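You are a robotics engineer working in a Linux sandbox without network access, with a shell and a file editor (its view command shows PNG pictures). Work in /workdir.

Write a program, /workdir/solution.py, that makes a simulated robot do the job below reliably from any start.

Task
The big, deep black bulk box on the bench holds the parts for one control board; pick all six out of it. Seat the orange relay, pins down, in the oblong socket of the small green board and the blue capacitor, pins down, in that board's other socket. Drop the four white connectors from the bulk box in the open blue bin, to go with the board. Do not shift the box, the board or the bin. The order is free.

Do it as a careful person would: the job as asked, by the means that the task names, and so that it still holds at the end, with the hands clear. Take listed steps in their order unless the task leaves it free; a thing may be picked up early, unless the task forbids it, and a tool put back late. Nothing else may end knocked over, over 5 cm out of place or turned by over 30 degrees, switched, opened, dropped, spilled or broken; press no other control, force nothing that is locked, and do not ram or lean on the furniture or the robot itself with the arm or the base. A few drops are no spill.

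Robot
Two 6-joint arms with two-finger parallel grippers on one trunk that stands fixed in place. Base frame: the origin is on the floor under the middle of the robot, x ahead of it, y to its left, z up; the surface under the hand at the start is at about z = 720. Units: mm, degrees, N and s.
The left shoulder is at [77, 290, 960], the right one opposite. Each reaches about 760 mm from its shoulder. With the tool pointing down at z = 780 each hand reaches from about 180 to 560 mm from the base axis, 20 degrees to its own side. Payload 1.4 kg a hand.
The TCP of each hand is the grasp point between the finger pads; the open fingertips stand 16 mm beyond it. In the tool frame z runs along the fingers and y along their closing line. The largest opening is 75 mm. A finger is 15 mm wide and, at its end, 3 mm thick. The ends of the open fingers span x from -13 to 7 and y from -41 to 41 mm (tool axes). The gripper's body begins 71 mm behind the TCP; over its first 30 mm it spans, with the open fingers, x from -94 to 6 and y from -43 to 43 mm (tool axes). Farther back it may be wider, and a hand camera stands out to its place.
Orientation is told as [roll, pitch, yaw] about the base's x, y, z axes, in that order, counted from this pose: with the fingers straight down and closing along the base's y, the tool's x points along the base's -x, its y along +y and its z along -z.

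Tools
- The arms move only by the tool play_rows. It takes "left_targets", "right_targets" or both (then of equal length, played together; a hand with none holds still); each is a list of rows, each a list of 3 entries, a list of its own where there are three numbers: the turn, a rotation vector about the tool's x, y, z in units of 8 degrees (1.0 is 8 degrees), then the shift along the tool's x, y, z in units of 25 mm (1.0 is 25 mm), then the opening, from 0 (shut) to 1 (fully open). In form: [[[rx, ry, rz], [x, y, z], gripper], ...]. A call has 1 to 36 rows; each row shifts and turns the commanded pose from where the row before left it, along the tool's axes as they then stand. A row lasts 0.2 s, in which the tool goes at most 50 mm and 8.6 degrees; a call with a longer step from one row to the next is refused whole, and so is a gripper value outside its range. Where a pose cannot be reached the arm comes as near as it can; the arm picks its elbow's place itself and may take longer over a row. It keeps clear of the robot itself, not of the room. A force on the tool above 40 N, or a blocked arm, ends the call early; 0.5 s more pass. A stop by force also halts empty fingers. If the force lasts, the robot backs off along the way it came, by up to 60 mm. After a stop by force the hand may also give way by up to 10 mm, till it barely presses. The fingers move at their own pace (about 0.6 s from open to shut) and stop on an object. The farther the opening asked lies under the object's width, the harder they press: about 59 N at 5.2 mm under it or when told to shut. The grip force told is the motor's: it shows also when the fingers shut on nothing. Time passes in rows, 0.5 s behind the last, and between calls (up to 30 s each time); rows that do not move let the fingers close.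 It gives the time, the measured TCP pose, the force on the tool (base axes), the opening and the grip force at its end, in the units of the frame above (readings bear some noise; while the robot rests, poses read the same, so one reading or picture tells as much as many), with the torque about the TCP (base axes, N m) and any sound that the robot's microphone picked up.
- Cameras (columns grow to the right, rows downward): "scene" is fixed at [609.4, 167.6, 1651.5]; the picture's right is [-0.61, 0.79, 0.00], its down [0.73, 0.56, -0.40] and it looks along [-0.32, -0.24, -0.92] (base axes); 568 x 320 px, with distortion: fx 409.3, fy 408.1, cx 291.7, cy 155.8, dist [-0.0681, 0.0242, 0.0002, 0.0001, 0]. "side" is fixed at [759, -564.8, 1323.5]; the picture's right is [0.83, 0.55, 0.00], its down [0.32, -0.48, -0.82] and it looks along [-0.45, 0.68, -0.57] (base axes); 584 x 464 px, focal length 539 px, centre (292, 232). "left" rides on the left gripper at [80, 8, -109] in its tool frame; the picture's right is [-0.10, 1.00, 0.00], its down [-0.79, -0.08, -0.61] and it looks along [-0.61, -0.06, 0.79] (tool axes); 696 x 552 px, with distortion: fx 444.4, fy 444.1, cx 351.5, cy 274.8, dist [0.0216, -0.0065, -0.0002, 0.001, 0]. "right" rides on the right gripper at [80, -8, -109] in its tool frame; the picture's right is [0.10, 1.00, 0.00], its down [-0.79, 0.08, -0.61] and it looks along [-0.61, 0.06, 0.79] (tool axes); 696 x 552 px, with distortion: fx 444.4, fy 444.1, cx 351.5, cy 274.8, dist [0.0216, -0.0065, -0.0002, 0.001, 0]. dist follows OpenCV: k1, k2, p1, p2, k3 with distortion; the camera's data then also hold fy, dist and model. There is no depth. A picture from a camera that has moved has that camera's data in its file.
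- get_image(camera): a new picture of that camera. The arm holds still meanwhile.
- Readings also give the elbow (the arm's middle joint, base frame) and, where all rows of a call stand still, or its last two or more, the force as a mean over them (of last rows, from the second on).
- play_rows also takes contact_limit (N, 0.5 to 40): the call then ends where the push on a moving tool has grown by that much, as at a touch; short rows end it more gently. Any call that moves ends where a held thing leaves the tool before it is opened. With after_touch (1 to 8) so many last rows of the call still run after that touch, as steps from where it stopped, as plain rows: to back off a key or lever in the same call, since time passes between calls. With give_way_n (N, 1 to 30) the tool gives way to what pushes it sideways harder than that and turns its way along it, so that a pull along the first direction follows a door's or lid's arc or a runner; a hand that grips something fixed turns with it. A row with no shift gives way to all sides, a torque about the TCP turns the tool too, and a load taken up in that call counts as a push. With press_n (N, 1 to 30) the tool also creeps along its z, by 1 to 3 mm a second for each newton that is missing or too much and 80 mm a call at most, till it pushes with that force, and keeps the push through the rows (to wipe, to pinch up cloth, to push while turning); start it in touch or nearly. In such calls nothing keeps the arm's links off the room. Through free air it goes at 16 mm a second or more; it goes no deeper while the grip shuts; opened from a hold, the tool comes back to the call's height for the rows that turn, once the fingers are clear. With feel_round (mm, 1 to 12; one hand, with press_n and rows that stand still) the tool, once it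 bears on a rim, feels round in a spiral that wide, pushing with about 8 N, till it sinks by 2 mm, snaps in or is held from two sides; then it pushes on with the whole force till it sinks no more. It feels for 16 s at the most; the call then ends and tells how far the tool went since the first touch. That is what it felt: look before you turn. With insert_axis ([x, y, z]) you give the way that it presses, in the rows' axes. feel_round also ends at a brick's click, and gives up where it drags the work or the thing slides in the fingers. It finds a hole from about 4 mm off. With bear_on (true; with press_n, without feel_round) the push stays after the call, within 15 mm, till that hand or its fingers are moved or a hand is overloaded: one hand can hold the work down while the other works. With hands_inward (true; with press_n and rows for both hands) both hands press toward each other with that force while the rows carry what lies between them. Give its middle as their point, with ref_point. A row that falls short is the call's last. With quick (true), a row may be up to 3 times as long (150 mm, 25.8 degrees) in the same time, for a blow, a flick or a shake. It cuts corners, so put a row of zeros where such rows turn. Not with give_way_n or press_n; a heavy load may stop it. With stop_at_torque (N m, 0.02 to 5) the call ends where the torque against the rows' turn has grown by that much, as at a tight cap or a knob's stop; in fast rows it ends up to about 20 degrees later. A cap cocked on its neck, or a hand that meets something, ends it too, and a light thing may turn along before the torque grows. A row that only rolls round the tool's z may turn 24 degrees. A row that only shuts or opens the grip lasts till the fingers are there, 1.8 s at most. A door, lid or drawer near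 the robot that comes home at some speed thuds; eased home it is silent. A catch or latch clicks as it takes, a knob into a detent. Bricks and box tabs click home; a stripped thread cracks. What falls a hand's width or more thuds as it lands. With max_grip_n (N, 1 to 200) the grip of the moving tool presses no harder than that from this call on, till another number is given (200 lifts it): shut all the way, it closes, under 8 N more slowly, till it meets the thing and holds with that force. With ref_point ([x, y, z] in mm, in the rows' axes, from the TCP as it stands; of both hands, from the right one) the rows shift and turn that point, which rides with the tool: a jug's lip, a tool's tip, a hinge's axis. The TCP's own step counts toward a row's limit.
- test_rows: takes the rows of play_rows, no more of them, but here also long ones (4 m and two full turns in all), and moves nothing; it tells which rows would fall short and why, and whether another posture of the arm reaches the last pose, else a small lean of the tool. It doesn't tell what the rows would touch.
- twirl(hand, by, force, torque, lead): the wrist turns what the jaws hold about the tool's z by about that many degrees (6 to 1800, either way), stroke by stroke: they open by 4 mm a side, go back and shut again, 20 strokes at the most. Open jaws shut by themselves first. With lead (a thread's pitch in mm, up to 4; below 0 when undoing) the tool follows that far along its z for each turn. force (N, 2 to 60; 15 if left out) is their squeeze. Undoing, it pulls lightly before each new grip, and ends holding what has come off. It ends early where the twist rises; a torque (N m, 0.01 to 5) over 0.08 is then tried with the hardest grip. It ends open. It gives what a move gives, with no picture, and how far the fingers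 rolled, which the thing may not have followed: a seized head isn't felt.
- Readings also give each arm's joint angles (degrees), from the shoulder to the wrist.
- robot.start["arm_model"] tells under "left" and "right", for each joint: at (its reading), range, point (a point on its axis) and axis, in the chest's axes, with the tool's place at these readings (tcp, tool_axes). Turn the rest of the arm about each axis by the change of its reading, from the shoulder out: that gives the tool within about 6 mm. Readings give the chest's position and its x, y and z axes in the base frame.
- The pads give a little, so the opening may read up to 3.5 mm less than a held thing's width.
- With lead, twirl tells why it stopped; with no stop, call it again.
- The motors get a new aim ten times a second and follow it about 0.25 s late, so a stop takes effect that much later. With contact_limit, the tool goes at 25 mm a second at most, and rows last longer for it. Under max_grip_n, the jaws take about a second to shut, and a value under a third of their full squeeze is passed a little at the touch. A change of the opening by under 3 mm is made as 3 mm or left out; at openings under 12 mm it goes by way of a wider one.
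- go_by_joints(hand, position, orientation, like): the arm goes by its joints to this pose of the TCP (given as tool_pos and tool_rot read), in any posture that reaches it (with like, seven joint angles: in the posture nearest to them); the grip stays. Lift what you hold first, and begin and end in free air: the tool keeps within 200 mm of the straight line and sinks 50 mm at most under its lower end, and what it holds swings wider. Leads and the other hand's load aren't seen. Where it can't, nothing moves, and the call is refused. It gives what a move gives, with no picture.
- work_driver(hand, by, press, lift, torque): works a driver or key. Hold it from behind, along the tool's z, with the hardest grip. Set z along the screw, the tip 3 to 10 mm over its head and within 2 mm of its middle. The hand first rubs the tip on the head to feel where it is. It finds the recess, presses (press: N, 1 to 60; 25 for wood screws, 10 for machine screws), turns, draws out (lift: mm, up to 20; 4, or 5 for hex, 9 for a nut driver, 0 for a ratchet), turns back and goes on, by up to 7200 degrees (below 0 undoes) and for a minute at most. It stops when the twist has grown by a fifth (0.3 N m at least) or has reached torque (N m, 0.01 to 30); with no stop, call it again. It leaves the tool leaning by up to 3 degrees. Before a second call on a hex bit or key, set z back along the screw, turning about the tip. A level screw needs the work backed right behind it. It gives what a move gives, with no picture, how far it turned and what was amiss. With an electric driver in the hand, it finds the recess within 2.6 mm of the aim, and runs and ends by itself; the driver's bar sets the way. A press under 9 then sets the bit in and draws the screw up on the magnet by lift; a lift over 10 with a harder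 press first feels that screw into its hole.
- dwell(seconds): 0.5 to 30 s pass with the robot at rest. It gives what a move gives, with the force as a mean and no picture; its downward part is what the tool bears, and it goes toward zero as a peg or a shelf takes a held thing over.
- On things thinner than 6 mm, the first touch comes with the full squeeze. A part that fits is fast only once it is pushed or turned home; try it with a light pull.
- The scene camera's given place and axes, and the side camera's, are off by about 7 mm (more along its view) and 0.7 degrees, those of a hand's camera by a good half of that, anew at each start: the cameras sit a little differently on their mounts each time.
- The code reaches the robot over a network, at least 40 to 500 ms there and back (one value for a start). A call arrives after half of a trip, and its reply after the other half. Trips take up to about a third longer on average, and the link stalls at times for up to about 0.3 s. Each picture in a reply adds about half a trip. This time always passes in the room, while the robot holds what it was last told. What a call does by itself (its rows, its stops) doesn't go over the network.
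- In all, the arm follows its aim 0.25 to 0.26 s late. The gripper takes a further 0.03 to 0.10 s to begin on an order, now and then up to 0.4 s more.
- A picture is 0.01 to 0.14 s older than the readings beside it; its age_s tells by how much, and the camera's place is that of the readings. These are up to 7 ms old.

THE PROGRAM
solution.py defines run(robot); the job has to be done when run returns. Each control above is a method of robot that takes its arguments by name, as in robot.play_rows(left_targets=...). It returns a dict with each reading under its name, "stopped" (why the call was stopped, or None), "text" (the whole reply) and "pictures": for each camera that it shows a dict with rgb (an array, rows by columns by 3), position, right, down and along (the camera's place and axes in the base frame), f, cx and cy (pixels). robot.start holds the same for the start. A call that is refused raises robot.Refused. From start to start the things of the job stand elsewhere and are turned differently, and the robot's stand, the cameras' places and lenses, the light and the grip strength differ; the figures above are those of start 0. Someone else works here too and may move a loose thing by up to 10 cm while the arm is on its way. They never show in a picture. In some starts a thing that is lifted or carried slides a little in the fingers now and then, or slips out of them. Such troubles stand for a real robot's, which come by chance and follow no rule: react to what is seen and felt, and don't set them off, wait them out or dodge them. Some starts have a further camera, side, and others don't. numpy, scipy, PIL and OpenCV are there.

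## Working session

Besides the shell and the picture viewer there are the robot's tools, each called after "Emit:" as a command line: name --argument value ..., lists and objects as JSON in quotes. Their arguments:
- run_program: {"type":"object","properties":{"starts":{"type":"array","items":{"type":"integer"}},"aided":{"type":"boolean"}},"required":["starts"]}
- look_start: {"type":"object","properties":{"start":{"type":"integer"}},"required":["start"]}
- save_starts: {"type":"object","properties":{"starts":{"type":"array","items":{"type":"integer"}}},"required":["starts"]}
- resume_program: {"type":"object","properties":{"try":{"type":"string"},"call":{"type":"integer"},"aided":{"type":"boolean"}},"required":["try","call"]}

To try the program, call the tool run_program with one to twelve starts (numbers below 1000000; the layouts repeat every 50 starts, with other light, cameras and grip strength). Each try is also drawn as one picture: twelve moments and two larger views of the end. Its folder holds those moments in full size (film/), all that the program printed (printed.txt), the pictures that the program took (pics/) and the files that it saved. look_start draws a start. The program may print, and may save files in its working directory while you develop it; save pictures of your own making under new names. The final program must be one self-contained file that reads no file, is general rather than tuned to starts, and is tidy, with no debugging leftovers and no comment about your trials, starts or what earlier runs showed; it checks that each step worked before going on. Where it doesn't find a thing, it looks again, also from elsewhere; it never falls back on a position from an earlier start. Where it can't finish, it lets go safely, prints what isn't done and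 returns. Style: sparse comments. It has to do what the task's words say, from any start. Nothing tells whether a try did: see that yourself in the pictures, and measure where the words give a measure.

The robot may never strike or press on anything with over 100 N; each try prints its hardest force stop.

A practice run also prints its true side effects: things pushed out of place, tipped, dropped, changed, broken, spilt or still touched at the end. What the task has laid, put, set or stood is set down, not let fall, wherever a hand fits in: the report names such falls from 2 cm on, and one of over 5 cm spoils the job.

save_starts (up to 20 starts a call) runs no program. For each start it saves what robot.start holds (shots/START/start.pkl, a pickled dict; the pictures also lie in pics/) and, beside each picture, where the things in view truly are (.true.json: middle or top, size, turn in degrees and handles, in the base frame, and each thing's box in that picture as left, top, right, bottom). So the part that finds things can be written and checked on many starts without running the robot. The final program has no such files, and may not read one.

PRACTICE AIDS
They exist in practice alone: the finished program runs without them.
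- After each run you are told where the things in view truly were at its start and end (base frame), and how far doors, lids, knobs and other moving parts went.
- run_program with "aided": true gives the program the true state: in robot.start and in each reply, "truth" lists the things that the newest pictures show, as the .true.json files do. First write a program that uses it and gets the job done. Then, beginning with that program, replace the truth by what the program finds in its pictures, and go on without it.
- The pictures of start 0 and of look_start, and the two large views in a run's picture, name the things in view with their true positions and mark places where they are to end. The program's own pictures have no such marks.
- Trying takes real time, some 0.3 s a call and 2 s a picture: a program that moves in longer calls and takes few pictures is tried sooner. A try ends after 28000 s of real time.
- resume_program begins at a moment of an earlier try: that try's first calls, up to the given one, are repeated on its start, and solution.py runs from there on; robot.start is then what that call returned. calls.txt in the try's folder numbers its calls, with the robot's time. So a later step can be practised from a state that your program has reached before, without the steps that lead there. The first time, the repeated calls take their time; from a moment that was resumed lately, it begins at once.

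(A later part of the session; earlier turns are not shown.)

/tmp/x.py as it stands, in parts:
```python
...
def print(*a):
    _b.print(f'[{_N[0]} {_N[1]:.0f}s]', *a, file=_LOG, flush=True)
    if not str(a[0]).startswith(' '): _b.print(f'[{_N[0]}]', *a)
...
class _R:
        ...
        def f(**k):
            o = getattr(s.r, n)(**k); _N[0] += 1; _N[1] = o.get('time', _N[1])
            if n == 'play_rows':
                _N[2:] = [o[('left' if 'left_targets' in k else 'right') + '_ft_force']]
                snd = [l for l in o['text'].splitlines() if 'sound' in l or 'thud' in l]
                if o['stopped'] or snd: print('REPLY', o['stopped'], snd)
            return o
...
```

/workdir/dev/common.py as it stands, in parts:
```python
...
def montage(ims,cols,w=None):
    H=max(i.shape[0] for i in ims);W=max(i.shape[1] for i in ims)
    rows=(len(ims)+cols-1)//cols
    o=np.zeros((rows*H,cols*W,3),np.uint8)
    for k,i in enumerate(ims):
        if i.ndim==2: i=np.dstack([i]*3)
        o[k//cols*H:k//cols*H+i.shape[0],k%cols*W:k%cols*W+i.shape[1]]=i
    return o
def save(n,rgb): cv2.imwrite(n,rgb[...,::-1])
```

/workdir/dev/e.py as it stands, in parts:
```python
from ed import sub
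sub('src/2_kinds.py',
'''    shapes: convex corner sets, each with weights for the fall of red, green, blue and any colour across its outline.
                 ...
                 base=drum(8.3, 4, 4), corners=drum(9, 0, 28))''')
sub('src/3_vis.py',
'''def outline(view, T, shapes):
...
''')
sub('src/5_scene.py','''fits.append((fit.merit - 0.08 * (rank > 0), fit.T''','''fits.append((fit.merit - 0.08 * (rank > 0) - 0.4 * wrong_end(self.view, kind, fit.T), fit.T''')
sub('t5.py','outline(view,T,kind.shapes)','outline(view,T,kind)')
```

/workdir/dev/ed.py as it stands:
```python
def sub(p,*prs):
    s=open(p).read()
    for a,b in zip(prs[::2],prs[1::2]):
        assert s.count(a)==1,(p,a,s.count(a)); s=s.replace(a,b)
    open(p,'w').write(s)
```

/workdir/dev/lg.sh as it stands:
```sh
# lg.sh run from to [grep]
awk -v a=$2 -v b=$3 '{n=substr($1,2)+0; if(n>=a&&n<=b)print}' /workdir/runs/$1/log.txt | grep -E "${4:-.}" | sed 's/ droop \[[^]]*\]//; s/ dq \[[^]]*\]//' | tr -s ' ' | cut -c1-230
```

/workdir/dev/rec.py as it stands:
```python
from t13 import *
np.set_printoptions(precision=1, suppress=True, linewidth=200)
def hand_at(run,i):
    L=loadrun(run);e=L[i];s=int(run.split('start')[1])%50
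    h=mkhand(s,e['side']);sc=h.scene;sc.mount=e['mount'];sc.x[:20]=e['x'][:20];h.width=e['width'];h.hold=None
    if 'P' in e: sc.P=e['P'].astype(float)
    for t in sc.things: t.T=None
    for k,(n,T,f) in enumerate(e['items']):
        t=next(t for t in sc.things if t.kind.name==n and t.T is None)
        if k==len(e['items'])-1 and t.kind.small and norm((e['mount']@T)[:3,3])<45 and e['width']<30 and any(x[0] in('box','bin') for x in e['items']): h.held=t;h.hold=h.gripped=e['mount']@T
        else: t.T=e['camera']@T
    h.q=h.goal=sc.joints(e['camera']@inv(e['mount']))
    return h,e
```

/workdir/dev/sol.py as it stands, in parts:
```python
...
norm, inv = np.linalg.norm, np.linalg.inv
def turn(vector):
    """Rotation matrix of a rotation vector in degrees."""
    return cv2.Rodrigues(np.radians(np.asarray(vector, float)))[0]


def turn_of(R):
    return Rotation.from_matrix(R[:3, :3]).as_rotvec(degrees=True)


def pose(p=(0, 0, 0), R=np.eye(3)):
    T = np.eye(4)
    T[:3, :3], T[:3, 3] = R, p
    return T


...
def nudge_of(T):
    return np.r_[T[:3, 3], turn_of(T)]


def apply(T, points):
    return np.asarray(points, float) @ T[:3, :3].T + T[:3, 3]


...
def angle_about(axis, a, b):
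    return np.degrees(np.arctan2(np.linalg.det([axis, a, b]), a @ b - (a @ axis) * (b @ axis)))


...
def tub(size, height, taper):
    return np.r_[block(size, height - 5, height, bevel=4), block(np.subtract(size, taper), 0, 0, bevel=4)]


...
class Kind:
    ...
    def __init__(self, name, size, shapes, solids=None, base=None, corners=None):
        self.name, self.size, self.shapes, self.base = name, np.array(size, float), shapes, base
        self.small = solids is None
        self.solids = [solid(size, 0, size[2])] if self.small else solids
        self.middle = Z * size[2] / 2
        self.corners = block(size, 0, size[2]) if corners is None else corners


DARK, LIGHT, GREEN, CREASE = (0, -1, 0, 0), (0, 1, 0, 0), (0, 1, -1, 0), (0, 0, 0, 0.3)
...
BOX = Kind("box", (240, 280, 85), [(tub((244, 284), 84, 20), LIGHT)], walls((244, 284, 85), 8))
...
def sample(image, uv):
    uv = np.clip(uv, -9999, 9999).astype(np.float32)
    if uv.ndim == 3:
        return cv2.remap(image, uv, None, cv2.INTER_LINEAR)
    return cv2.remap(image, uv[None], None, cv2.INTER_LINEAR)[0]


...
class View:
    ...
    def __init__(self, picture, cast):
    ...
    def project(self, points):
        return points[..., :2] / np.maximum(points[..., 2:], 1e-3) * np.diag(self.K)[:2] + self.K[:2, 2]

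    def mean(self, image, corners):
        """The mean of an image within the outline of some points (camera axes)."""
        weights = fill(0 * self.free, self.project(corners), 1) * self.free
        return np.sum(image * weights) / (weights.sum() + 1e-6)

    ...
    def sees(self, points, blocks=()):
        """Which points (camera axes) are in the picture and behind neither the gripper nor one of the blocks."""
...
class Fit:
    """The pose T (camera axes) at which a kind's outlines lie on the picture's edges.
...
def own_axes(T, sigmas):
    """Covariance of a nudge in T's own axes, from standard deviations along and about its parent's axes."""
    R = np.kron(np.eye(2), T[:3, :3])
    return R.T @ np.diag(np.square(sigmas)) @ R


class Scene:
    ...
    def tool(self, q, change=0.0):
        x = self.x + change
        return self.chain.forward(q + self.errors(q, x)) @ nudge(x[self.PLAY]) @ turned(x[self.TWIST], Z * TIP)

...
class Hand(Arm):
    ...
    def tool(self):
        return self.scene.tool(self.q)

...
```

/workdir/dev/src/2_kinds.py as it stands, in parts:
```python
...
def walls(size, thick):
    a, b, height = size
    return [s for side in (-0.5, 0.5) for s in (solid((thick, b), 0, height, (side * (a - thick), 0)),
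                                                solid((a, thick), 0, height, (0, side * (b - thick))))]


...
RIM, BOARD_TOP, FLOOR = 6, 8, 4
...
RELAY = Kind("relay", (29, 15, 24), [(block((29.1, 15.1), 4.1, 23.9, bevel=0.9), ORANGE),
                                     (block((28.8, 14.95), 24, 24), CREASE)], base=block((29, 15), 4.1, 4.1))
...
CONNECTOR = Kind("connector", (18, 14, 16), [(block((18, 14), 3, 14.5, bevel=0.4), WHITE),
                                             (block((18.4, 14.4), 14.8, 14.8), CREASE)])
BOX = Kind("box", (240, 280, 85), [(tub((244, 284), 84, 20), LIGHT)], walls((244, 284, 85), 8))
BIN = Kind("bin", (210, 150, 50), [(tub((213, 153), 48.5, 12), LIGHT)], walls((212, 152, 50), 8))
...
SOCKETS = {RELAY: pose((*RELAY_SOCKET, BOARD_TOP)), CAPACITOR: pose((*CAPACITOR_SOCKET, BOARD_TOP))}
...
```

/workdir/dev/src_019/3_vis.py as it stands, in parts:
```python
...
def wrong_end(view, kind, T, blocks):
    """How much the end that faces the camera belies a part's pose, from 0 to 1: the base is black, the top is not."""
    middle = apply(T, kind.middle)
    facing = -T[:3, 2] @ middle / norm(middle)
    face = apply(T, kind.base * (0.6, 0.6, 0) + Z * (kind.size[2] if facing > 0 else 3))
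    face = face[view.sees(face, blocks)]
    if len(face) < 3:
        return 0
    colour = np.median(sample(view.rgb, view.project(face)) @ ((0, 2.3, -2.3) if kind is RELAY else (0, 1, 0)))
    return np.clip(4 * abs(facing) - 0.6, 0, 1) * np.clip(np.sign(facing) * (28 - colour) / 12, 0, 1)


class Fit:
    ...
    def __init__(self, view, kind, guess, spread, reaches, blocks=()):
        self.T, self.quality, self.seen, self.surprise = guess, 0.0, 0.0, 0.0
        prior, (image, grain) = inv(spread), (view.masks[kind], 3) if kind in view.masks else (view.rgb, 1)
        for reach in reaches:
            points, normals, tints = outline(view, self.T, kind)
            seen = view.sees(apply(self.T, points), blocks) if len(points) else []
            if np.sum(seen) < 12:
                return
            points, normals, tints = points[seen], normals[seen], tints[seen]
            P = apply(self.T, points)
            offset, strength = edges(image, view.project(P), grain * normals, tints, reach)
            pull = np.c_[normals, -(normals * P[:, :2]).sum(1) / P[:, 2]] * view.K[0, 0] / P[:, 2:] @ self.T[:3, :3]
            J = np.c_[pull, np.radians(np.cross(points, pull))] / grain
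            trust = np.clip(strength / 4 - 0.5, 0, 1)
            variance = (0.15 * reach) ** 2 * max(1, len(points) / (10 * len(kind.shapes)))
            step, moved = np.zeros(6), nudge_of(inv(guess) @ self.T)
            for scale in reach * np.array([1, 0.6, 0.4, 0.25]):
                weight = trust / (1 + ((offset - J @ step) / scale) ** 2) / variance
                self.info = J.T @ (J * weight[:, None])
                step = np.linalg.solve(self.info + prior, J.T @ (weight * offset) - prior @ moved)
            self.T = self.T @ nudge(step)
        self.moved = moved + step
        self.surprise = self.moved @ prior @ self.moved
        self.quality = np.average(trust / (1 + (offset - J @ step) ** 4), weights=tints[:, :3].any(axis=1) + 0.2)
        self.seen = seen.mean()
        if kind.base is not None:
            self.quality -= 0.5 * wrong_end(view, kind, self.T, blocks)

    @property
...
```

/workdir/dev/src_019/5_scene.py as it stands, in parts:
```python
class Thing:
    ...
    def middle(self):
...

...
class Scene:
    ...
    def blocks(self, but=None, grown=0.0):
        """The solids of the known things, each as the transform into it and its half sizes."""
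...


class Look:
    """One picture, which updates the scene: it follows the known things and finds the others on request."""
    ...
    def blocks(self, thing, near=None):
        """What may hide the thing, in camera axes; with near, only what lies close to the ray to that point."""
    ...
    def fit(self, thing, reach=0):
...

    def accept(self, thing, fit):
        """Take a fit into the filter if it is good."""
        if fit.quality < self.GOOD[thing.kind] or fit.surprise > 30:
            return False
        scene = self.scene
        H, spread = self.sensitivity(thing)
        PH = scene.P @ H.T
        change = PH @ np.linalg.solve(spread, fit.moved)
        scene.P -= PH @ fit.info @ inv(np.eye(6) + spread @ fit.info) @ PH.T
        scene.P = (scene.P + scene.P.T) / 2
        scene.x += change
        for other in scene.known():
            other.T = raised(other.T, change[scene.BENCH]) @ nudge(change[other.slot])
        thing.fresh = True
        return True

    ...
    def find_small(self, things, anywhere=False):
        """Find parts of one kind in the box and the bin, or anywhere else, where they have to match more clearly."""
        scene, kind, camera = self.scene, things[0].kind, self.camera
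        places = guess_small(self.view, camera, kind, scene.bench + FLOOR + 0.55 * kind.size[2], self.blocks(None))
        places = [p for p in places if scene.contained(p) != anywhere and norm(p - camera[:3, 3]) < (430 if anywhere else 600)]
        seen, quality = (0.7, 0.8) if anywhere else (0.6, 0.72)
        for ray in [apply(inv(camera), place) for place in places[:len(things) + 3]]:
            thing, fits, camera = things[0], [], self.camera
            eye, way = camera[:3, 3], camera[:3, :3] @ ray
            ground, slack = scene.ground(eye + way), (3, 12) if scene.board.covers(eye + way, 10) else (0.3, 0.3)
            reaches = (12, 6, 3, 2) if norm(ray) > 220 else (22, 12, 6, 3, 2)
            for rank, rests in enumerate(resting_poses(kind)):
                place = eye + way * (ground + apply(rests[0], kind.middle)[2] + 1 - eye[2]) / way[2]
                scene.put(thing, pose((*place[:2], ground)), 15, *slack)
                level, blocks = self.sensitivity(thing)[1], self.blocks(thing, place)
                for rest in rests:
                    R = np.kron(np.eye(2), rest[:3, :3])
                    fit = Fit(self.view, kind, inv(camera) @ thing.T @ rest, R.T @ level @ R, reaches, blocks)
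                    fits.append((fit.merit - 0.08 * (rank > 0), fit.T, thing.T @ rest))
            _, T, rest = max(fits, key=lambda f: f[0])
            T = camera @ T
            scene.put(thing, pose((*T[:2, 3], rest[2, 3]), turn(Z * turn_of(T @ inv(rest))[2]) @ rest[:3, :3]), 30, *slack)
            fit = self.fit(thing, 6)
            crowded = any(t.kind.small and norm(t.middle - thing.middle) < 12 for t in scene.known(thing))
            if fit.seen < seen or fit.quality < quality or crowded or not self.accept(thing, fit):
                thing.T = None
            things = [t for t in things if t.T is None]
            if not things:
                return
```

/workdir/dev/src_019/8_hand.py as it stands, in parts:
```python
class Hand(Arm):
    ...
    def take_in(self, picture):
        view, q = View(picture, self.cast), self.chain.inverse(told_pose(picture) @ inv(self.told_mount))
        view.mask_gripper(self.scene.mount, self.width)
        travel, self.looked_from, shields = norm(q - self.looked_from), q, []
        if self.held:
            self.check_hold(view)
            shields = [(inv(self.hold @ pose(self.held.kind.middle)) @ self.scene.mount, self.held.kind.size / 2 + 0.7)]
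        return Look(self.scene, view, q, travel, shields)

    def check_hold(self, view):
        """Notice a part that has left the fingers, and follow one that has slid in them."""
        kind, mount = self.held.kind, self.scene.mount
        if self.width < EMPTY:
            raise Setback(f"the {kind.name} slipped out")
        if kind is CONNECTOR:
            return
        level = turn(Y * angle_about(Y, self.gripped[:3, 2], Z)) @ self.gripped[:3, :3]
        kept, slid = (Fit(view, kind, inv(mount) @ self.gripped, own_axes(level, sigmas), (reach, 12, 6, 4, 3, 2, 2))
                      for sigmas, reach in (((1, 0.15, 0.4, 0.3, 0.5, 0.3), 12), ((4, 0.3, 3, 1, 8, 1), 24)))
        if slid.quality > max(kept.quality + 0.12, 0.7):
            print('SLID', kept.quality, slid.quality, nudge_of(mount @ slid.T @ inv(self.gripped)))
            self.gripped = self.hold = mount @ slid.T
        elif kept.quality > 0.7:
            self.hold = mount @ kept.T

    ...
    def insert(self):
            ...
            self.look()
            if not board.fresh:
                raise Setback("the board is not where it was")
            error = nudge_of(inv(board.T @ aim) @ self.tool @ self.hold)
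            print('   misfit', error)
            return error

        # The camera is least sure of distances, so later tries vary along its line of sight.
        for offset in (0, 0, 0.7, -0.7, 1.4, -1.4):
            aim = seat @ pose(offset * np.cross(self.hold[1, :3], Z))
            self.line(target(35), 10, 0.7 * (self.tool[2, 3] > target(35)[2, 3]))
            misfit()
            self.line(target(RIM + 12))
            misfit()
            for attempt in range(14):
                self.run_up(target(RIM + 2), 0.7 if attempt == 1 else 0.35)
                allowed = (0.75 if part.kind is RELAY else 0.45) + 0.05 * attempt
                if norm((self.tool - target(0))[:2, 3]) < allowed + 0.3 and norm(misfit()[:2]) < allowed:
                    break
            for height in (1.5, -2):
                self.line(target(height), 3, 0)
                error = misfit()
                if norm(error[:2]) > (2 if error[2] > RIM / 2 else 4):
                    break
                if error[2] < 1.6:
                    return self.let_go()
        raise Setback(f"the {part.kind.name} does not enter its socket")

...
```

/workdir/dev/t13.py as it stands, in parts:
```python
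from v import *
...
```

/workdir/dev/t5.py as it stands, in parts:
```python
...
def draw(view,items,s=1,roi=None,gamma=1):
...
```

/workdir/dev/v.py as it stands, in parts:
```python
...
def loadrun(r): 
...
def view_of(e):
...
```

```bash
cd /workdir/dev; cat > be.py <<'E'
# error of the box estimate against the untouched connectors
from rec import *
OFF=np.array([(40,40),(45,0),(-15,40),(-20,0)])
for a in sys.argv[1:]:
    L=loadrun(a);o=[];last={}
    for i,e in enumerate(L):
        B=[e['camera']@T for n,T,f in e['items'] if n=='box'];C=[(e['camera']@T)[:3,3] for n,T,f in e['items'] if n=='connector' and f and e['width']>20]
        if not B or not C: continue
        d=[min((OFF-apply(inv(B[0]),c)[:2]),key=norm) for c in C];d=[x for x in d if norm(x)<18]
        if d:
            d=np.mean(d,0)
            if norm(d-last.get(e['side'],99))>2: last[e['side']]=d;o.append(f"{e['side'][0]}#{i}({d[0]:.0f},{d[1]:.0f})")
    print(a,' '.join(o))
E
python3 be.py 019_start{16,18,8,3,6,14,21,2,5,13}; bash lg.sh 019_start16 151 176 'move' | cut -c1-90; python3 v.py .73 3 019_start8:63 019_start18:76 019_start16:60,74,75,76
```

```text
019_start16 r#3(6,8) r#4(5,5) l#48(6,-1) l#49(2,-1) r#60(3,8) l#63(4,1)
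019_start18 r#3(1,4) l#64(9,-4) l#70(7,-2) l#75(8,3) r#76(3,2) l#77(5,-2) l#78(5,1) l#79(8,3) r#87(3,7) l#106(5,0) l#108(3,-0) l#119(5,2) r#127(2,10) r#147(0,8)
019_start8 r#3(1,7) r#4(1,5) l#53(6,-2) l#54(4,0) r#63(-0,0) r#85(1,2) l#128(2,-0)
019_start3 r#3(0,5) l#76(3,-2) l#77(2,1) r#88(-1,2) r#101(0,4) l#111(1,-1)
019_start6 r#3(3,4) l#7(3,-1) r#20(1,3) l#70(1,-1)
019_start14 r#3(-0,2) l#76(3,-3) l#78(3,-1)
019_start21 r#3(4,6) r#4(2,4) r#41(1,3) l#59(3,-1)
019_start2 r#3(1,4) l#61(2,-2)
019_start5 r#4(-0,5) l#71(1,-1)
019_start13 r#3(0,2) r#51(-1,1)
[152 334s] move l 15 err [-1.0 -0.7 0.4] F [-2.7, 2.5, 0.4]
[154 338s] move l 8 err [-3.6 2.0 -1.4] F [-0.9, 1.8, 1.9]
[156 341s] move l 6 err [-1.8 2.0 -0.9] F [1.7, -1.1, 0.2]
[158 344s] move l 7 err [ 0.3 2.1 1.3] F [0.1, 0.1, 1.8]
[159 347s] move l 7 err [-1.0 1.6 -0.6] F [1.2, 1.1, 1.4]
[161 350s] move l 3 err [-1.4 2.3 -1.9] F [-1.3, 3.0, 2.0]
[162 352s] move l 6 err [ 2.9 -1.8 2.6] F [0.0, 0.8, -2.0]
[164 356s] move l 10 err [-0.3 0.1 1.7] F [-0.3, 0.1, -2.7]
[165 358s] move l 4 err [ 1.5 0.6 2.9] F [-1.5, 1.4, -0.7]
[167 363s] move l 15 err [-3.5 3.6 -4.5] F [2.5, -2.6, 0.4]
[169 366s] move l 7 err [-3.3 3.6 0.2] F [-4.6, 2.9, 3.5]
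[171 368s] move l 3 err [-2.8 3.4 0.1] F [-2.9, 2.3, 1.9]
[172 371s] move l 7 err [ 0.9 -0.2 1.4] F [1.0, 0.1, -1.9]
[174 375s] move l 9 err [-0.8 1.4 0.8] F [-0.4, -0.3, -2.4]
[175 379s] move l 15 err [-1.1 0.6 0.3] F [2.1, -0.3, 0.5]
[176 384s] move r 18 err [ 0.5 4.1 0.8] F [-3.6, -5.6, -1.6]
```

View /tmp/a.png

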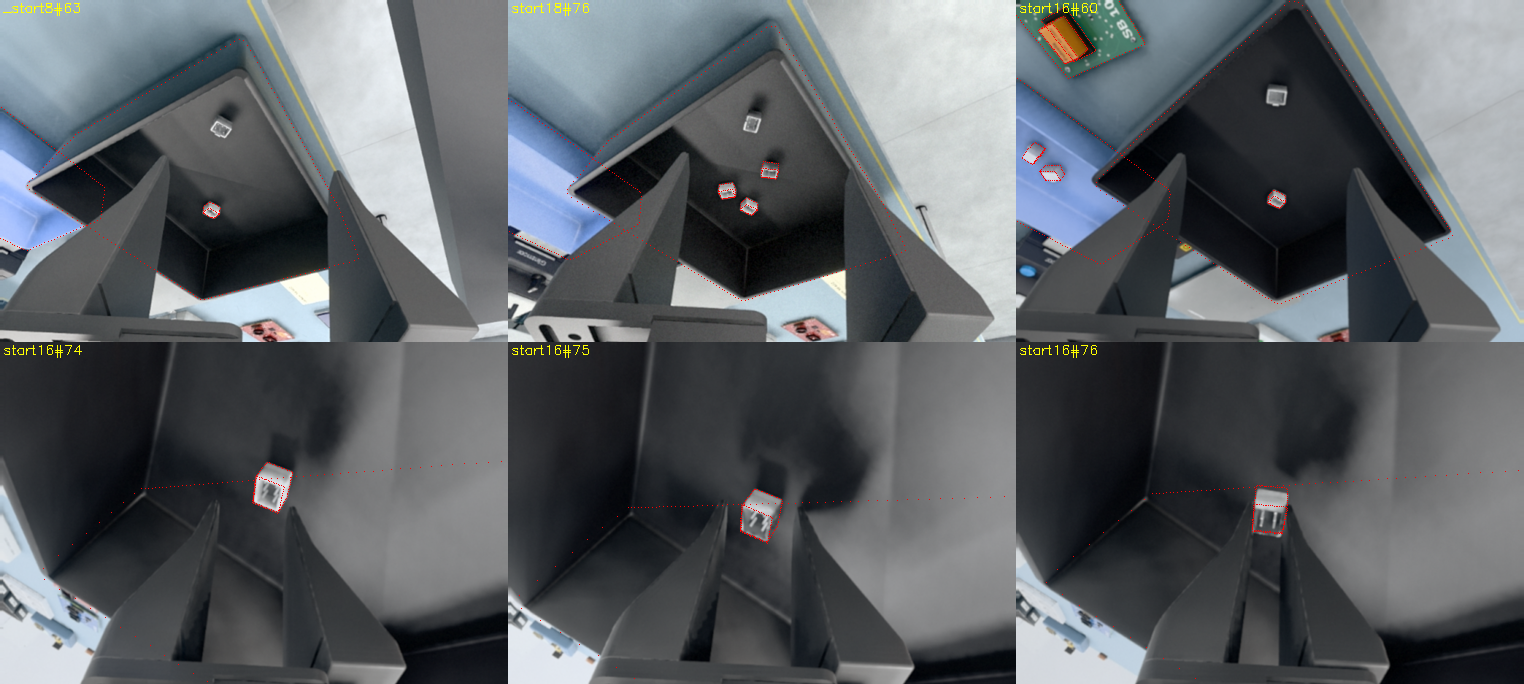

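```bash
cd /workdir/dev; cat > bc.py <<'E'
from rec import *
import sol,glob
OFF={'connector':np.array([(40,40),(45,0),(-15,40),(-20,0)])}
S=[]
for a in sorted(glob.glob('../runs/019_*')+glob.glob('../runs/012_*')):
    a=a.split('/')[-1];L=loadrun(a);n0=0
    for i,e in enumerate(L):
        B=[e['camera']@T for n,T,f in e['items'] if n=='box'];C=[(e['camera']@T)[:3,3] for n,T,f in e['items'] if n=='connector' and f and e['width']>20]
        if not B or not C or e['camera'][2,3]<980: continue
        d=[min((OFF['connector']-apply(inv(B[0]),c)[:2]),key=norm) for c in C];d=[x for x in d if norm(x)<15]
        if d and n0<7:
            n0+=1;S.append((view_of(e),inv(e['camera'])@B[0]@pose((*-np.mean(d,0),0)),e['side']))
print(len(S));o0=sol.outline
for size,h,taper,top in (((244,284),84,20,0),((244,284),84,20,1),((242,282),84,20,1),((246,286),85,20,1),((246,286),85,20,0),((246,286),85,30,0),((248,288),85,26,0)):
    BOX.shapes=[(tub(size,h,taper),LIGHT)]
    def ol(v,T,k):
        p,n,t=o0(v,T,k);m=p[:,2]>(60 if top else -1);return p[m],n[m],t[m]
    Fit.__init__.__globals__['outline']=ol
    F=[(Fit(v,BOX,T,np.diag([30,30,1,.3,.3,3.])**2,(18,12,6,4,3,2,2)),T) for v,T,s in S];F=[(f,T) for f,T in F if f.seen>.45]
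    E=np.array([[f.moved[:2]@(u:=-inv(T)[:2,3]/norm(inv(T)[:2,3])),norm(f.moved[:2]),f.quality] for f,T in F])
    print(size,h,taper,top,len(F),'away %.1f sd %.1f | err mean %.1f p90 %.1f max %.1f | q %.2f'%(E[:,0].mean(),E[:,0].std(),E[:,1].mean(),np.percentile(E[:,1],90),E[:,1].max(),E[:,2].mean()))
E
OMP_NUM_THREADS=1 python3 bc.py
```

```text
98
(244, 284) 84 20 0 56 away 4.5 sd 5.9 | err mean 5.1 p90 18.5 max 24.0 | q 0.92
(244, 284) 84 20 1 49 away 1.9 sd 1.6 | err mean 2.2 p90 4.6 max 7.5 | q 0.96
(242, 282) 84 20 1 52 away 0.9 sd 2.0 | err mean 1.8 p90 3.5 max 7.2 | q 0.97
(246, 286) 85 20 1 47 away 2.3 sd 1.5 | err mean 2.6 p90 4.2 max 7.3 | q 0.92
(246, 286) 85 20 0 54 away 5.3 sd 5.6 | err mean 5.8 p90 19.2 max 22.3 | q 0.88
(246, 286) 85 30 0 56 away 4.1 sd 3.9 | err mean 4.9 p90 14.3 max 18.9 | q 0.90
(248, 288) 85 26 0 54 away 5.5 sd 4.4 | err mean 6.1 p90 17.1 max 20.1 | q 0.86
```

```bash
cd /workdir/dev; f(){ awk -v a=$2 -v b=$3 '{n=substr($1,2)+0; if(n>=a&&n<=b)print}' /workdir/runs/$1/log.txt | grep -E 'move|misf' | tr -s ' ' | sed 's/ [0-9]*s\]//; s/move r//'; echo; }; f 019_start21 24 38; f 019_start3 41 60; f 019_start3 88 98; f 019_start18 51 57; cat ins.py
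```

```text
[24  11 err [-0.7 0.6 -0.7] dq [ 0.5 1.8 -1.6 2.3 -1.3 -1.0] droop [-0.0 0.0 -0.4 0.3 -0.1 -0.1] F [-0.9, -1.2, 1.0]
[25 misfit [ 0.5 -2.5 33.3 0.1 -2.5 -0.2]
[26  5 err [ 1.0 0.7 2.6] dq [ 1.0 -2.4 -2.1 2.2 1.0 0.7] droop [-0.1 -0.1 -0.2 0.1 -0.0 -0.0] F [-4.4, -1.3, 0.5]
[27 misfit [-0.0 0.1 20.9 -0.1 2.2 0.1]
[28  7 err [-1.8 1.0 -2.2] dq [ 2.1 2.1 1.8 -0.8 1.7 3.1] droop [-0.1 -0.0 -0.2 0.1 -0.0 -0.0] F [-2.7, -1.2, 1.7]
[29  7 err [ 1.4 -1.0 0.5] dq [-2.1 -1.9 2.3 -4.7 -1.6 -0.8] droop [-0.2 -0.2 -0.3 0.1 -0.1 -0.3] F [-1.1, -1.3, 1.2]
[30  7 err [ 1.0 -0.6 1.3] dq [-0.4 -0.4 -2.6 2.2 1.1 -1.2] droop [-0.1 -0.1 -0.4 0.3 -0.1 -0.2] F [-1.2, -1.4, 1.3]
[31 misfit [ 1.5 -1.8 7.8 0.1 -2.7 -0.1]
[32  7 err [ 0.1 0.0 -0.1] dq [-0.5 -2.2 4.4 -4.9 -2.0 -2.2] droop [-0.1 -0.1 -0.4 0.2 -0.1 -0.2] F [-2.8, 0.1, 0.7]
[33 misfit [ 0.1 -0.2 7.3 0.2 -0.5 0.2]
[34  6 err [ 2.6 1.0 1.2] dq [ 0.1 0.0 -3.3 -1.5 -1.9 -0.9] droop [-0.1 -0.1 -0.4 0.2 -0.1 -0.2] F [-3.1, -0.9, 1.4]
[35 misfit [ 1.1 -0.2 2.4 0.2 -0.5 0.1]
[36  5 err [ 3.4 1.2 2.5] dq [-0.3 -0.5 -5.8 0.7 -3.0 -1.4] droop [-0.1 -0.1 -0.4 0.2 -0.1 -0.2] F [-6.6, -1.9, 0.9]
[37 misfit [ 1.6 -0.7 -0.2 0.2 -1.2 -0.1]
[38  3 err [ 4.5 1.1 2.4] dq [ 0.8 1.2 -8.8 1.1 0.9 -1.3] droop [-0.1 -0.1 -0.4 0.2 -0.1 -0.2] F [-5.4, -1.1, 0.6]

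[41  5 err [-1.9 -1.7 -1.7] dq [-1.9 0.2 4.5 -2.3 -0.5 0.9] droop [-0.1 -0.3 0.1 0.0 -0.0 0.1] F [1.3, 0.9, 1.6]
[42 misfit [-1.2 1.2 16.7 0.3 0.4 -0.1]
[43  7 err [-3.5 -0.5 -1.1] dq [ 1.9 -4.0 10.7 -6.6 1.8 0.5] droop [ 0.0 -0.4 0.1 0.0 -0.0 0.1] F [-1.4, -0.6, 2.1]
[44  7 err [ 0.4 0.6 -0.1] dq [-0.2 -0.3 0.7 -2.7 -1.5 2.7] droop [-0.1 -0.1 -0.7 0.5 -0.1 0.1] F [-0.4, -0.5, 2.2]
[45 misfit [ 1.2 -1.4 7.0 0.0 -2.5 -0.2]
[46  7 err [-0.2 0.2 0.6] dq [ 0.1 -0.6 -0.8 1.9 -0.3 1.5] droop [-0.1 -0.1 -0.6 0.5 -0.1 0.0] F [-0.5, -1.0, 0.6]
[47 misfit [-0.7 -0.5 8.9 0.1 2.4 -0.1]
[48  6 err [ 0.9 -0.5 4.0] dq [-1.4 -3.8 -5.1 10.1 -0.3 -0.3] droop [-0.1 -0.1 -0.6 0.5 -0.1 0.0] F [3.5, 1.3, 2.2]
[49 misfit [ 1.6 -0.3 4.9 0.3 -2.2 0.0]
[50  5 err [ 1.0 2.2 7.2] dq [ 0.6 -5.2 -12.3 20.7 -4.2 2.9] droop [-0.1 -0.1 -0.6 0.5 -0.1 0.0] F [-3.5, -0.6, 4.1]
[51 misfit [ 2.0 -0.9 5.4 0.7 -0.1 -0.3]
[52  7 err [ 1.7 1.8 2.6] dq [-0.3 0.3 -8.0 7.2 -4.2 2.2] droop [-0.1 -0.1 -0.6 0.5 -0.1 0.0] F [-0.4, 0.1, -2.3]
[53 misfit [ 1.1 -1.2 37.3 0.4 1.9 -0.2]
[54  5 err [-1.0 -1.7 -1.8] dq [ 0.7 1.0 4.0 -4.1 6.1 0.7] droop [-0.0 -0.3 0.1 -0.2 0.2 -0.0] F [0.5, 0.5, 0.8]
[55 misfit [-0.9 -0.0 16.4 -0.3 0.7 0.2]
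[56  7 err [-1.4 -0.7 -0.2] dq [ 0.7 -3.1 6.3 -4.4 2.2 -0.5] droop [-0.0 -0.4 0.1 -0.1 0.0 0.0] F [-2.6, -2.2, 2.1]
[57  7 err [-0.8 0.2 -0.6] dq [ 1.1 -1.2 3.9 -3.9 0.7 -1.1] droop [-0.1 -0.2 -0.3 0.2 -0.1 0.1] F [2.7, -1.5, 0.2]
[58 misfit [-0.4 -0.6 6.3 0.0 -2.2 0.2]
[59  5 err [ 1.5 0.3 4.1] dq [-2.1 -6.7 -0.4 2.8 -4.0 -0.9] droop [-0.1 -0.2 -0.3 0.2 -0.1 0.1] F [-2.7, -2.2, 0.2]
[60 misfit [ 1.3 -2.0 5.3 0.1 -0.6 -0.1]

[88  7 err [ 2.0 0.6 1.9] dq [-1.0 -1.1 -3.7 1.8 -2.0 -1.9] droop [-0.1 0.1 -0.9 0.6 -0.1 -0.0] F [0.1, -0.5, -2.3]
[89 misfit [-0.0 -3.1 36.8 -0.1 1.9 0.1]
[90  5 err [-0.9 -1.7 -2.3] dq [-3.2 3.6 0.4 -0.4 -2.3 -0.4] droop [-0.0 0.0 -0.4 0.4 0.0 0.1] F [0.1, 0.4, 0.8]
[91 misfit [-1.0 0.4 15.9 0.5 0.3 -0.1]
[92  7 err [-1.3 0.2 -0.6] dq [ 1.0 -1.3 4.3 -3.7 0.6 3.1] droop [ 0.1 -0.2 -0.3 0.3 0.1 0.1] F [0.0, -1.2, 2.0]
[93  7 err [-0.7 0.3 0.5] dq [ 1.2 -1.5 1.2 0.4 1.1 1.3] droop [ 0.0 -0.1 -0.6 0.6 0.0 -0.1] F [-0.7, -1.5, 2.1]
[94 misfit [-0.7 -1.0 8.0 0.0 0.2 -0.0]
[95  7 err [-0.5 -0.1 0.3] dq [ 1.8 -0.3 -0.2 1.7 3.5 0.6] droop [ 0.0 -0.1 -0.6 0.5 0.0 -0.0] F [0.2, -0.1, 1.0]
[96 misfit [-0.3 -0.7 7.7 -0.1 0.3 0.1]
[97  6 err [-0.8 -0.4 0.6] dq [ 1.0 -2.8 3.6 -1.7 2.9 0.6] droop [ 0.0 -0.1 -0.6 0.5 0.0 -0.0] F [-0.2, 0.0, 1.6]
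[98 misfit [ 1.0 0.0 0.9 -0.2 -2.2 0.0]

[51  5 err [-2.2 -1.1 -2.0] dq [-0.8 0.5 5.3 -3.9 -1.0 -1.8] droop [-0.3 -0.1 0.3 -0.5 -0.3 -0.1] F [-0.4, 0.6, 1.5]
[52 misfit [-2.6 0.9 15.8 -0.0 -0.0 0.1]
[53  7 err [-1.8 -0.6 -0.8] dq [-0.0 -1.5 5.3 -3.7 -0.1 0.2] droop [-0.3 -0.1 0.1 -0.3 -0.2 -0.0] F [1.1, 0.7, 1.2]
[54  7 err [ 0.1 -0.0 -1.3] dq [ 0.1 2.8 -1.0 -0.7 0.5 1.1] droop [-0.3 -0.0 -0.3 -0.1 -0.2 -0.0] F [-0.6, -0.9, 1.2]
[55 misfit [-0.5 0.0 6.5 0.0 0.2 -0.1]
[56  6 err [ 3.8 0.7 4.4] dq [-1.1 -5.5 -2.3 -0.3 -0.5 0.6] droop [-0.3 -0.0 -0.3 -0.1 -0.2 -0.0] F [-0.5, -0.1, 5.6]
[57 misfit [ 3.0 -0.1 6.1 -0.1 -0.9 -0.3]

# insertion table in radial/tangential coordinates
from v import *
import glob
for r in sorted(sum([glob.glob(f'/workdir/runs/{a}*') for a in sys.argv[1:]],[])):
    r=r.split('/')[-1];L=loadrun(r);prev=None;out={}
    for i,e in enumerate(L):
        d={n:T for n,T,f in e['items']}
        if e['side']!='right' or e['width']>20 or 'board' not in d or not (ns:=[n for n in('relay','capacitor') if n in d and norm((e['mount']@d[n])[:3,3])<45]): prev=None;continue
        n=ns[0];S=e['camera']@d['board']@SOCKETS[KN[n]];P=e['camera']@d[n];u=(S[:3,3]-[77,-290,0])*[1,1,0];u/=norm(u)
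        m=np.array([u,np.cross(Z,u),Z])@(P-S)[:3,3]
        if prev is not None and m[2]<prev[2]-1.5 and m[2]<7.2 and prev[2]<13 and norm(m[:2])<10:
            tool=e['camera']@inv(e['mount'])
            out.setdefault(f"{n[:3]} R{norm(S[:2,3]-[77,-290])/10:.0f} spin{angle_about(Z,u,np.cross(tool[:3,1],Z))/10:.0f}0 lean{round(np.degrees(np.arcsin(-tool[2,0]))/8)*8}",[]).append(f"#{i}({prev[0]:.1f},{prev[1]:.1f},{prev[2]:.1f})>({m[0]:.1f},{m[1]:.1f},{m[2]:.1f})")
        prev=m
    for k in out: print(r[4:],k,*out[k])
```

```bash
cd /workdir/dev; grep -E '^\[(2[3-9]|3[0-5]) ' ../runs/019_start21/log.txt | grep -v move | cut -c1-200; python3 - <<'E'
from rec import *
L=loadrun('019_start21')
for i in range(9,16):
    e=L[i];d={n:T for n,T,f in e['items']};tool=e['camera']@inv(e['mount'])
    print(i,turn_of(tool@inv(L[9]['camera']@inv(e['mount']))),turn_of(e['camera']@d['board']),turn_of(e['camera']@d['relay']),nudge_of(inv(d['board']@SOCKETS[RELAY])@d['relay']))
E
python3 ins.py 019
```

```text
[23 54s]    look#9 r [ 484.0 -233.9  857.9] boa:93/42/21 box:22/22/0 hold 95/41 w14.0 [-0.4 -0.2 17.0] d[ 1.1 -0.1 -1.3 -0.1  2.2 -0.2]
[25 58s]    misfit [ 0.5 -2.5 33.3  0.1 -2.5 -0.2]
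[25 58s]    look#10 r [ 491.7 -229.5  787.5] boa:89/43/16 hold 99/40 w14.0 [-0.8 -0.2 17.8] d[-0.9  0.0  0.8  0.1 -2.5  0.1]
[27 61s]    misfit [-0.0  0.1 20.9 -0.1  2.2  0.1]
[27 61s]    look#11 r [ 491.8 -226.7  774.6] boa:89/44/2 hold 98/41 w14.0 [-0.6 -0.2 17.2] d[ 0.8 -0.0 -0.6  0.1  2.5 -0.1]
[31 69s]    misfit [ 1.5 -1.8  7.8  0.1 -2.7 -0.1]
[31 69s]    look#12 r [ 492.5 -228.4  761.8] boa:85/47/8 hold 98/40 w14.0 [-0.9 -0.1 17.8] d[-0.8  0.0  0.6 -0.0 -2.5 -0.0]
[33 72s]    misfit [ 0.1 -0.2  7.3  0.2 -0.5  0.2]
[33 72s]    look#13 r [ 491.6 -227.1  761.3] boa:85/48/3 hold 98/40 w14.0 [-0.9 -0.1 17.9] d[-0.1 -0.0  0.1  0.0 -0.1  0.0]
[35 75s]    misfit [ 1.1 -0.2  2.4  0.2 -0.5  0.1]
[35 75s]    look#14 r [ 493.2 -226.7  755.8] boa:85/47/18 hold 98/40 w14.0 [-0.9 -0.1 17.8] d[ 0.0 -0.0 -0.1 -0.0  0.0 -0.0]
9 [-0.0  0.0  0.0] [  -0.0   -0.1 -155.1] [-0.1  2.4 25.7] [   9.5    3.0  103.9    3.5   -0.8 -179.2]
10 [ 0.7 -2.2 -0.7] [  -0.1   -0.0 -155.0] [ 0.6 -2.4 24.8] [ -0.5   2.5  33.3   3.9   0.1 179.8]
11 [-0.4 -0.2 -0.5] [  -0.1   -0.0 -154.9] [-0.6  2.2 25.1] [   0.0   -0.1   20.9    3.5    0.1 -179.9]
12 [ 0.8 -2.3 -0.7] [  -0.1   -0.1 -155.0] [ 0.7 -2.5 24.9] [ -1.5   1.8   7.8   4.2   0.2 179.8]
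13 [-0.2 -0.2 -0.4] [  -0.1   -0.1 -154.9] [ 0.2 -0.4 25.3] [  -0.1    0.2    7.3   -0.7   -0.2 -179.8]
14 [-0.1 -0.2 -0.4] [  -0.1   -0.1 -154.9] [ 0.3 -0.4 25.3] [  -1.1    0.2    2.4   -0.8   -0.3 -179.9]
start14 cap R33 spin-100 lean0 #16(0.1,0.5,8.9)>(0.8,0.6,5.0) #24(-0.0,0.6,7.6)>(-0.4,0.6,5.0) #30(-0.7,-0.6,7.7)>(-1.0,0.1,2.6)
start14 rel R34 spin100 lean8 #43(0.4,0.6,7.9)>(0.7,0.5,1.9)
start18 rel R36 spin10 lean24 #13(0.8,-0.4,8.9)>(0.4,0.3,7.1) #20(-0.8,0.0,8.3)>(1.8,0.4,6.0) #30(-0.9,-0.3,9.1)>(1.2,-0.2,6.2)
start18 rel R37 spin10 lean24 #37(1.7,0.4,7.8)>(4.1,0.4,6.3) #41(-1.8,0.1,7.2)>(-3.1,0.2,1.7)
start18 cap R31 spin-30 lean-8 #59(0.3,-0.1,8.1)>(0.2,0.1,2.0)
start2 rel R40 spin-60 lean8 #29(0.3,0.6,7.7)>(0.7,1.0,2.4)
start21 rel R42 spin20 lean8 #14(0.1,-0.2,7.3)>(1.1,0.1,2.4)
start3 rel R34 spin50 lean8 #15(0.8,0.2,8.4)>(3.0,-0.9,5.4) #20(-0.0,-0.8,8.9)>(1.3,1.0,4.9) #29(-0.1,-1.1,6.8)>(1.5,-1.0,5.2) #35(1.2,0.5,8.5)>(2.8,2.4,4.8)
start5 cap R35 spin-90 lean0 #32(-0.9,-0.1,6.9)>(0.7,-0.2,1.8)
start6 cap R37 spin-60 lean-24 #31(0.1,0.6,7.4)>(0.6,0.6,2.3)
start6 rel R42 spin-20 lean8 #44(0.7,0.4,7.7)>(0.5,1.1,2.2)
start8 cap R35 spin80 lean-24 #16(-0.6,0.3,8.3)>(-0.5,0.2,1.8)Traceback (most recent call last):
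  File "<stdin>", line 5, in <module>
KeyError: 'relay'
```

```bash
cd /workdir/dev; cat > hs.py <<'E'
from rec import *
import glob
from multiprocessing import Pool
Fit.__init__.__globals__['wrong_end']=lambda *a:0
def go(a):
    a=a.split('/')[-1];L=loadrun(a);G=[];cur=None;out=[]
    for i,e in enumerate(L):
        n,T,f=e['items'][-1] if e['items'] else ('',0,0)
        held=n in('relay','capacitor','connector') and e['width']<19 and norm((e['mount']@T)[:3,3])<45
        if not held or e['width']<6: cur=None;continue
        k=KN[n]
        if cur is None:
            g=e['mount']@T
            cur=dict(k=k,g=g,r=[],i=i);G.append(cur)
        v=view_of(e);g=cur['g'];level=turn(Y*angle_about(Y,g[:3,2],Z))@g[:3,:3]
        bl=[(inv(T2@pose(m)),h+3) for n2,T2,_ in e['items'][:-1] for m,h in KN[n2].solids]
        f=Fit(v,k,inv(e['mount'])@g,own_axes(level,(1,.3,.4,.3,.03,.3)),(12,12,6,4,3,2,2),bl)
        cur['r'].append((*(e['mount']@f.T-g)[:3,3],f.quality))
    for c in G:
        r=np.array(c['r']);s=r[:,:3]@[.79,0,.61];ok=r[:,3]>0
        if c['k'] is not CONNECTOR or np.ptp(s[ok])>1: out.append(f"{c['k'].name[:3]}#{c['i']} m{s[ok].mean():.1f} r{np.ptp(s[ok]):.1f} q{r[ok,3].min()*100:.0f}-{r[:,3].max()*100:.0f}"+(' '+','.join(f'{x:.1f}' for x in s[:14]) if np.ptp(s[ok])>.7 else ''))
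    return a[1:3]+'_'+a[9:]+' '+' | '.join(out)
for o in Pool(2).imap(go,sorted(sum([glob.glob(f'../runs/{a}*') for a in sys.argv[1:]],[]))):print(o)
E
OMP_NUM_THREADS=1 python3 hs.py 012 019
```

```text
12_10 rel#8 m-0.0 r0.1 q98-100 | cap#21 m0.0 r0.0 q95-99
12_11 rel#10 m-0.3 r0.4 q89-97 | cap#30 m-0.0 r0.0 q98-100
12_12 rel#10 m-0.1 r0.1 q98-100 | cap#23 m-0.0 r0.1 q98-100 | con#52 m-0.4 r1.7 q27-94 0.2,0.0,-1.5
12_14 cap#55 m0.1 r0.3 q57-98 | cap#87 m-0.1 r0.4 q71-98
12_17 rel#8 m-0.1 r0.2 q98-99 | cap#40 m0.0 r0.1 q79-87 | con#63 m-0.4 r1.7 q47-76 0.2,0.1,-1.5
12_18 rel#41 m0.1 r0.2 q92-100 | cap#63 m0.0 r0.1 q95-99
12_2 cap#37 m-0.0 r0.0 q95-100 | rel#106 m-0.0 r0.1 q98-99 | rel#116 m-0.1 r0.1 q98-100
12_6 rel#8 m0.0 r0.1 q97-99 | rel#36 m-0.0 r0.1 q97-99
12_7 rel#9 m-0.0 r0.0 q99-100 | cap#22 m-0.0 r0.1 q98-99
12_8 
19_13 cap#8 m-0.0 r0.1 q96-99 | rel#22 m-0.1 r0.1 q99-100
19_14 cap#11 m-0.0 r0.1 q97-99 | rel#37 m-0.1 r0.2 q84-99
19_16 cap#21 m0.0 r0.2 q71-81
19_18 rel#8 m0.0 r0.2 q62-100 | cap#50 m1.5 r0.1 q64-92 | con#122 m-0.6 r1.4 q11-72 -1.1,0.3,-1.1 | con#133 m-0.4 r1.3 q7-70 -0.8,0.4,-0.8 | con#156 m2.2 r1.8 q38-64 2.8,2.6,1.0 | con#220 m-0.5 r1.4 q13-73 -0.9,0.4,-0.9
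19_2 cap#12 m-0.1 r0.1 q84-92 | rel#23 m-0.0 r0.2 q98-100 | con#55 m1.0 r1.9 q41-95 1.7,1.4,-0.1 | con#78 m-1.1 r7.2 q11-28 -3.5,3.7,-3.5
19_21 rel#8 m-0.0 r0.1 q91-98 | cap#21 m0.0 r0.1 q92-96
19_3 rel#8 m0.0 r0.0 q96-99 | cap#46 m-0.0 r0.0 q83-98
19_5 cap#22 m0.0 r0.0 q96-99
19_6 cap#24 m-0.0 r0.0 q79-99 | rel#38 m0.1 r0.1 q98-100
19_8 cap#8 m-0.0 r0.0 q84-99 | con#69 m-0.1 r1.2 q9-73 0.2,0.4,-0.8 | con#80 m0.0 r1.1 q6-73 -0.7,0.4,0.3 | con#91 m-0.1 r1.3 q12-75 0.2,0.4,-1.0 | con#108 m-0.4 r1.3 q9-73 -1.2,0.1,-0.0 | con#119 m-0.1 r1.3 q9-74 0.2,0.3,-1.0
```

```bash
cd /workdir/dev; cat > tc.py <<'E'
from rec import *
import glob
from multiprocessing import Pool
def go(a):
    a=a.split('/')[-1];o=[]
    for i,e in enumerate(loadrun(a)[:70]):
        its=[(n,T) for n,T,f in e['items'] if n in('relay','capacitor') and f and (e['camera']@T)[2,2]>.95 and not(e['width']<31 and norm((e['mount']@T)[:3,3])<45)]
        if not its: continue
        v=view_of(e)
        for n,T in its:
            k=KN[n];P=apply(T,k.base*(.6,.6,0)+Z*k.size[2]);P=P[v.sees(P)]
            if len(P)>2:o.append((n=='relay',*np.median(sample(v.rgb,v.project(P)),axis=0),np.percentile(sample(v.rgb,v.project(P))[:,1],75)))
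    return o
A=np.array(sum(Pool(2).map(go,glob.glob('../runs/019*')+glob.glob('../runs/012*')),[]))
C=A[A[:,0]==0];R=A[A[:,0]==1];print(len(C),len(R))
print('cap g',np.percentile(C[:,2],[0,.5,1,2,5,10,50]),np.percentile(C[:,4],[0,.5,1,2,5,10,50]));print('rel',np.percentile(R[:,2]+1.3*(R[:,2]-R[:,3]).clip(0),[0,.5,1,2,5,10,50]))
E
OMP_NUM_THREADS=1 python3 tc.py
```

```text
293 235
cap g [  34.9   37.1   47.6   61.0   76.1   99.4  198.6] [  38.5   42.1   51.1   64.9   84.5  107.8  208.0]
rel [ 136.0  166.3  166.6  170.0  179.0  197.2  239.9]
```

```bash
cd /workdir/dev; python3 - <<'E'
from ed import sub
sub('src/3_vis.py','''    colour = np.median(sample(view.rgb, view.project(face)) @ ((0, 2.3, -2.3) if kind is RELAY else (0, 1, 0)))
    return np.clip(4 * abs(facing) - 0.6, 0, 1) * np.clip(np.sign(facing) * (28 - colour) / 12, 0, 1)
''','''    _, green, blue = np.median(sample(view.rgb, view.project(face)), axis=0)
    blackness = 40 - max(green, 2.3 * green - 1.3 * blue) if kind is RELAY else 25 - green
    return np.clip(4 * abs(facing) - 0.6, 0, 1) * np.clip(np.sign(facing) * blackness / 11, 0, 1)
''','''        if kind.base is not None:
            self.quality -= 0.5 * wrong_end(view, kind, self.T, blocks)
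''','''        if kind.base is not None:
            self.doubt = wrong_end(view, kind, self.T, blocks)
''','''        self.T, self.quality, self.seen, self.surprise = guess, 0.0, 0.0, 0.0
''','''        self.T, self.quality, self.seen, self.surprise, self.doubt = guess, 0.0, 0.0, 0.0, 0.0
''','''            step, moved = np.zeros(6), nudge_of(inv(guess) @ self.T)
''','''            if kind is BOX:  # its walls mirror the bench, so only its rim is to be relied on
                variance *= np.where(points[:, 2] > kind.middle[2], 1, 100)
            step, moved = np.zeros(6), nudge_of(inv(guess) @ self.T)
''')
sub('src/5_scene.py','''        if fit.quality < self.GOOD[thing.kind] or fit.surprise > 30:
''','''        if fit.quality < self.GOOD[thing.kind] or fit.surprise > 30 or (fit.doubt > 0.4 and thing.T[2, 2] < 0.7):
''','''fit.merit - 0.08 * (rank > 0), fit.T''','''fit.merit - (0.08 + 0.4 * fit.doubt) * (rank > 0), fit.T''',
'''        seen, quality = (0.7, 0.8) if anywhere else (0.6, 0.72)
''','','''            if fit.seen < seen or fit.quality < quality or crowded or not self.accept(thing, fit):
''','''            clear = fit.seen > 0.6 and fit.quality * np.sqrt(fit.seen) > (0.74 if anywhere else 0.57)
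            if crowded or not clear or not self.accept(thing, fit):
''')
sub('src/2_kinds.py','''[(tub((244, 284), 84, 20), LIGHT)], walls((244, 284, 85), 8))''','''[(tub((242, 282), 84, 18), LIGHT)], walls((244, 284, 85), 10))''')
sub('src/8_hand.py','''            self.check_hold(view)
''','''            self.check_hold(view, self.scene.tool(q) @ self.scene.mount)
''','''    def check_hold(self, view):''','''    def check_hold(self, view, camera):''','''        kept, slid = (Fit(view, kind, inv(mount) @ self.gripped, own_axes(level, sigmas), (reach, 12, 6, 4, 3, 2, 2))
                      for sigmas, reach in (((1, 0.15, 0.4, 0.3, 0.5, 0.3), 12), ((4, 0.3, 3, 1, 8, 1), 24)))
        if slid.quality > max(kept.quality + 0.12, 0.7):
''','''        blocks = [(into @ camera, half) for into, half in self.scene.blocks(grown=3)]
        kept, slid = (Fit(view, kind, inv(mount) @ self.gripped, own_axes(level, sigmas), (reach, 12, 6, 4, 3, 2, 2), blocks)
                      for sigmas, reach in (((1, 0.2, 0.3, 0.3, 0.05, 0.3), 12), ((3, 0.3, 2, 1, 6, 1), 24)))
        if slid.quality > max(kept.quality + 0.2, 0.75):
''','''        for offset in (0, 0, 0.7, -0.7, 1.4, -1.4):''','''        for offset in (0, -0.6, 0.8, -1.5, 1.8, -2.4):''','''            for height in (1.5, -2):''','''            for height in (1, -2):''','''                if error[2] < 1.6:''','''                if error[2] < RIM / 2:''')
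E
bash build.sh dbg.py; cat > cz2.py <<'E'
# fresh find of relay (0) or capacitor (1): j run:i ...
from rec import *
ims=[];Q=[];j=int(sys.argv[1])
old=Look.fit
def f(s,t,reach=0):
    o=old(s,t,reach);Q.append((o,t.T));return o
Look.fit=f
for a in sys.argv[2:]:
  r,ii=a.split(':')
  for i in map(int,ii.split(',')):
    h,e=hand_at(r,i);v=view_of(e);t=h.scene.parts[j];t.T=None
    lk=Look(h.scene,v,h.q,0);Q.clear();lk.find_small([t])
    for o,T in Q[:1]:
        P=apply(o.T,t.kind.middle);rad=int(25*444/P[2])
        im=cv2.resize(draw(v,[(t.kind,o.T)],95/rad,(v.project(P),rad),.7),(190,190))
        cv2.putText(im,f"{r[-2:]}#{i} {o.quality*100:.0f}/{o.seen*100:.0f} u{T[2,2]:.0f} dt{o.doubt:.1f}",(2,11),0,.4,(255,255,0),1);ims.append(im)
save('/tmp/a.png',montage(ims[:32],8))
E
python3 cz2.py 1 019_start6:5,7,9,11,13,17,21,22
```

```text
(no output)
```

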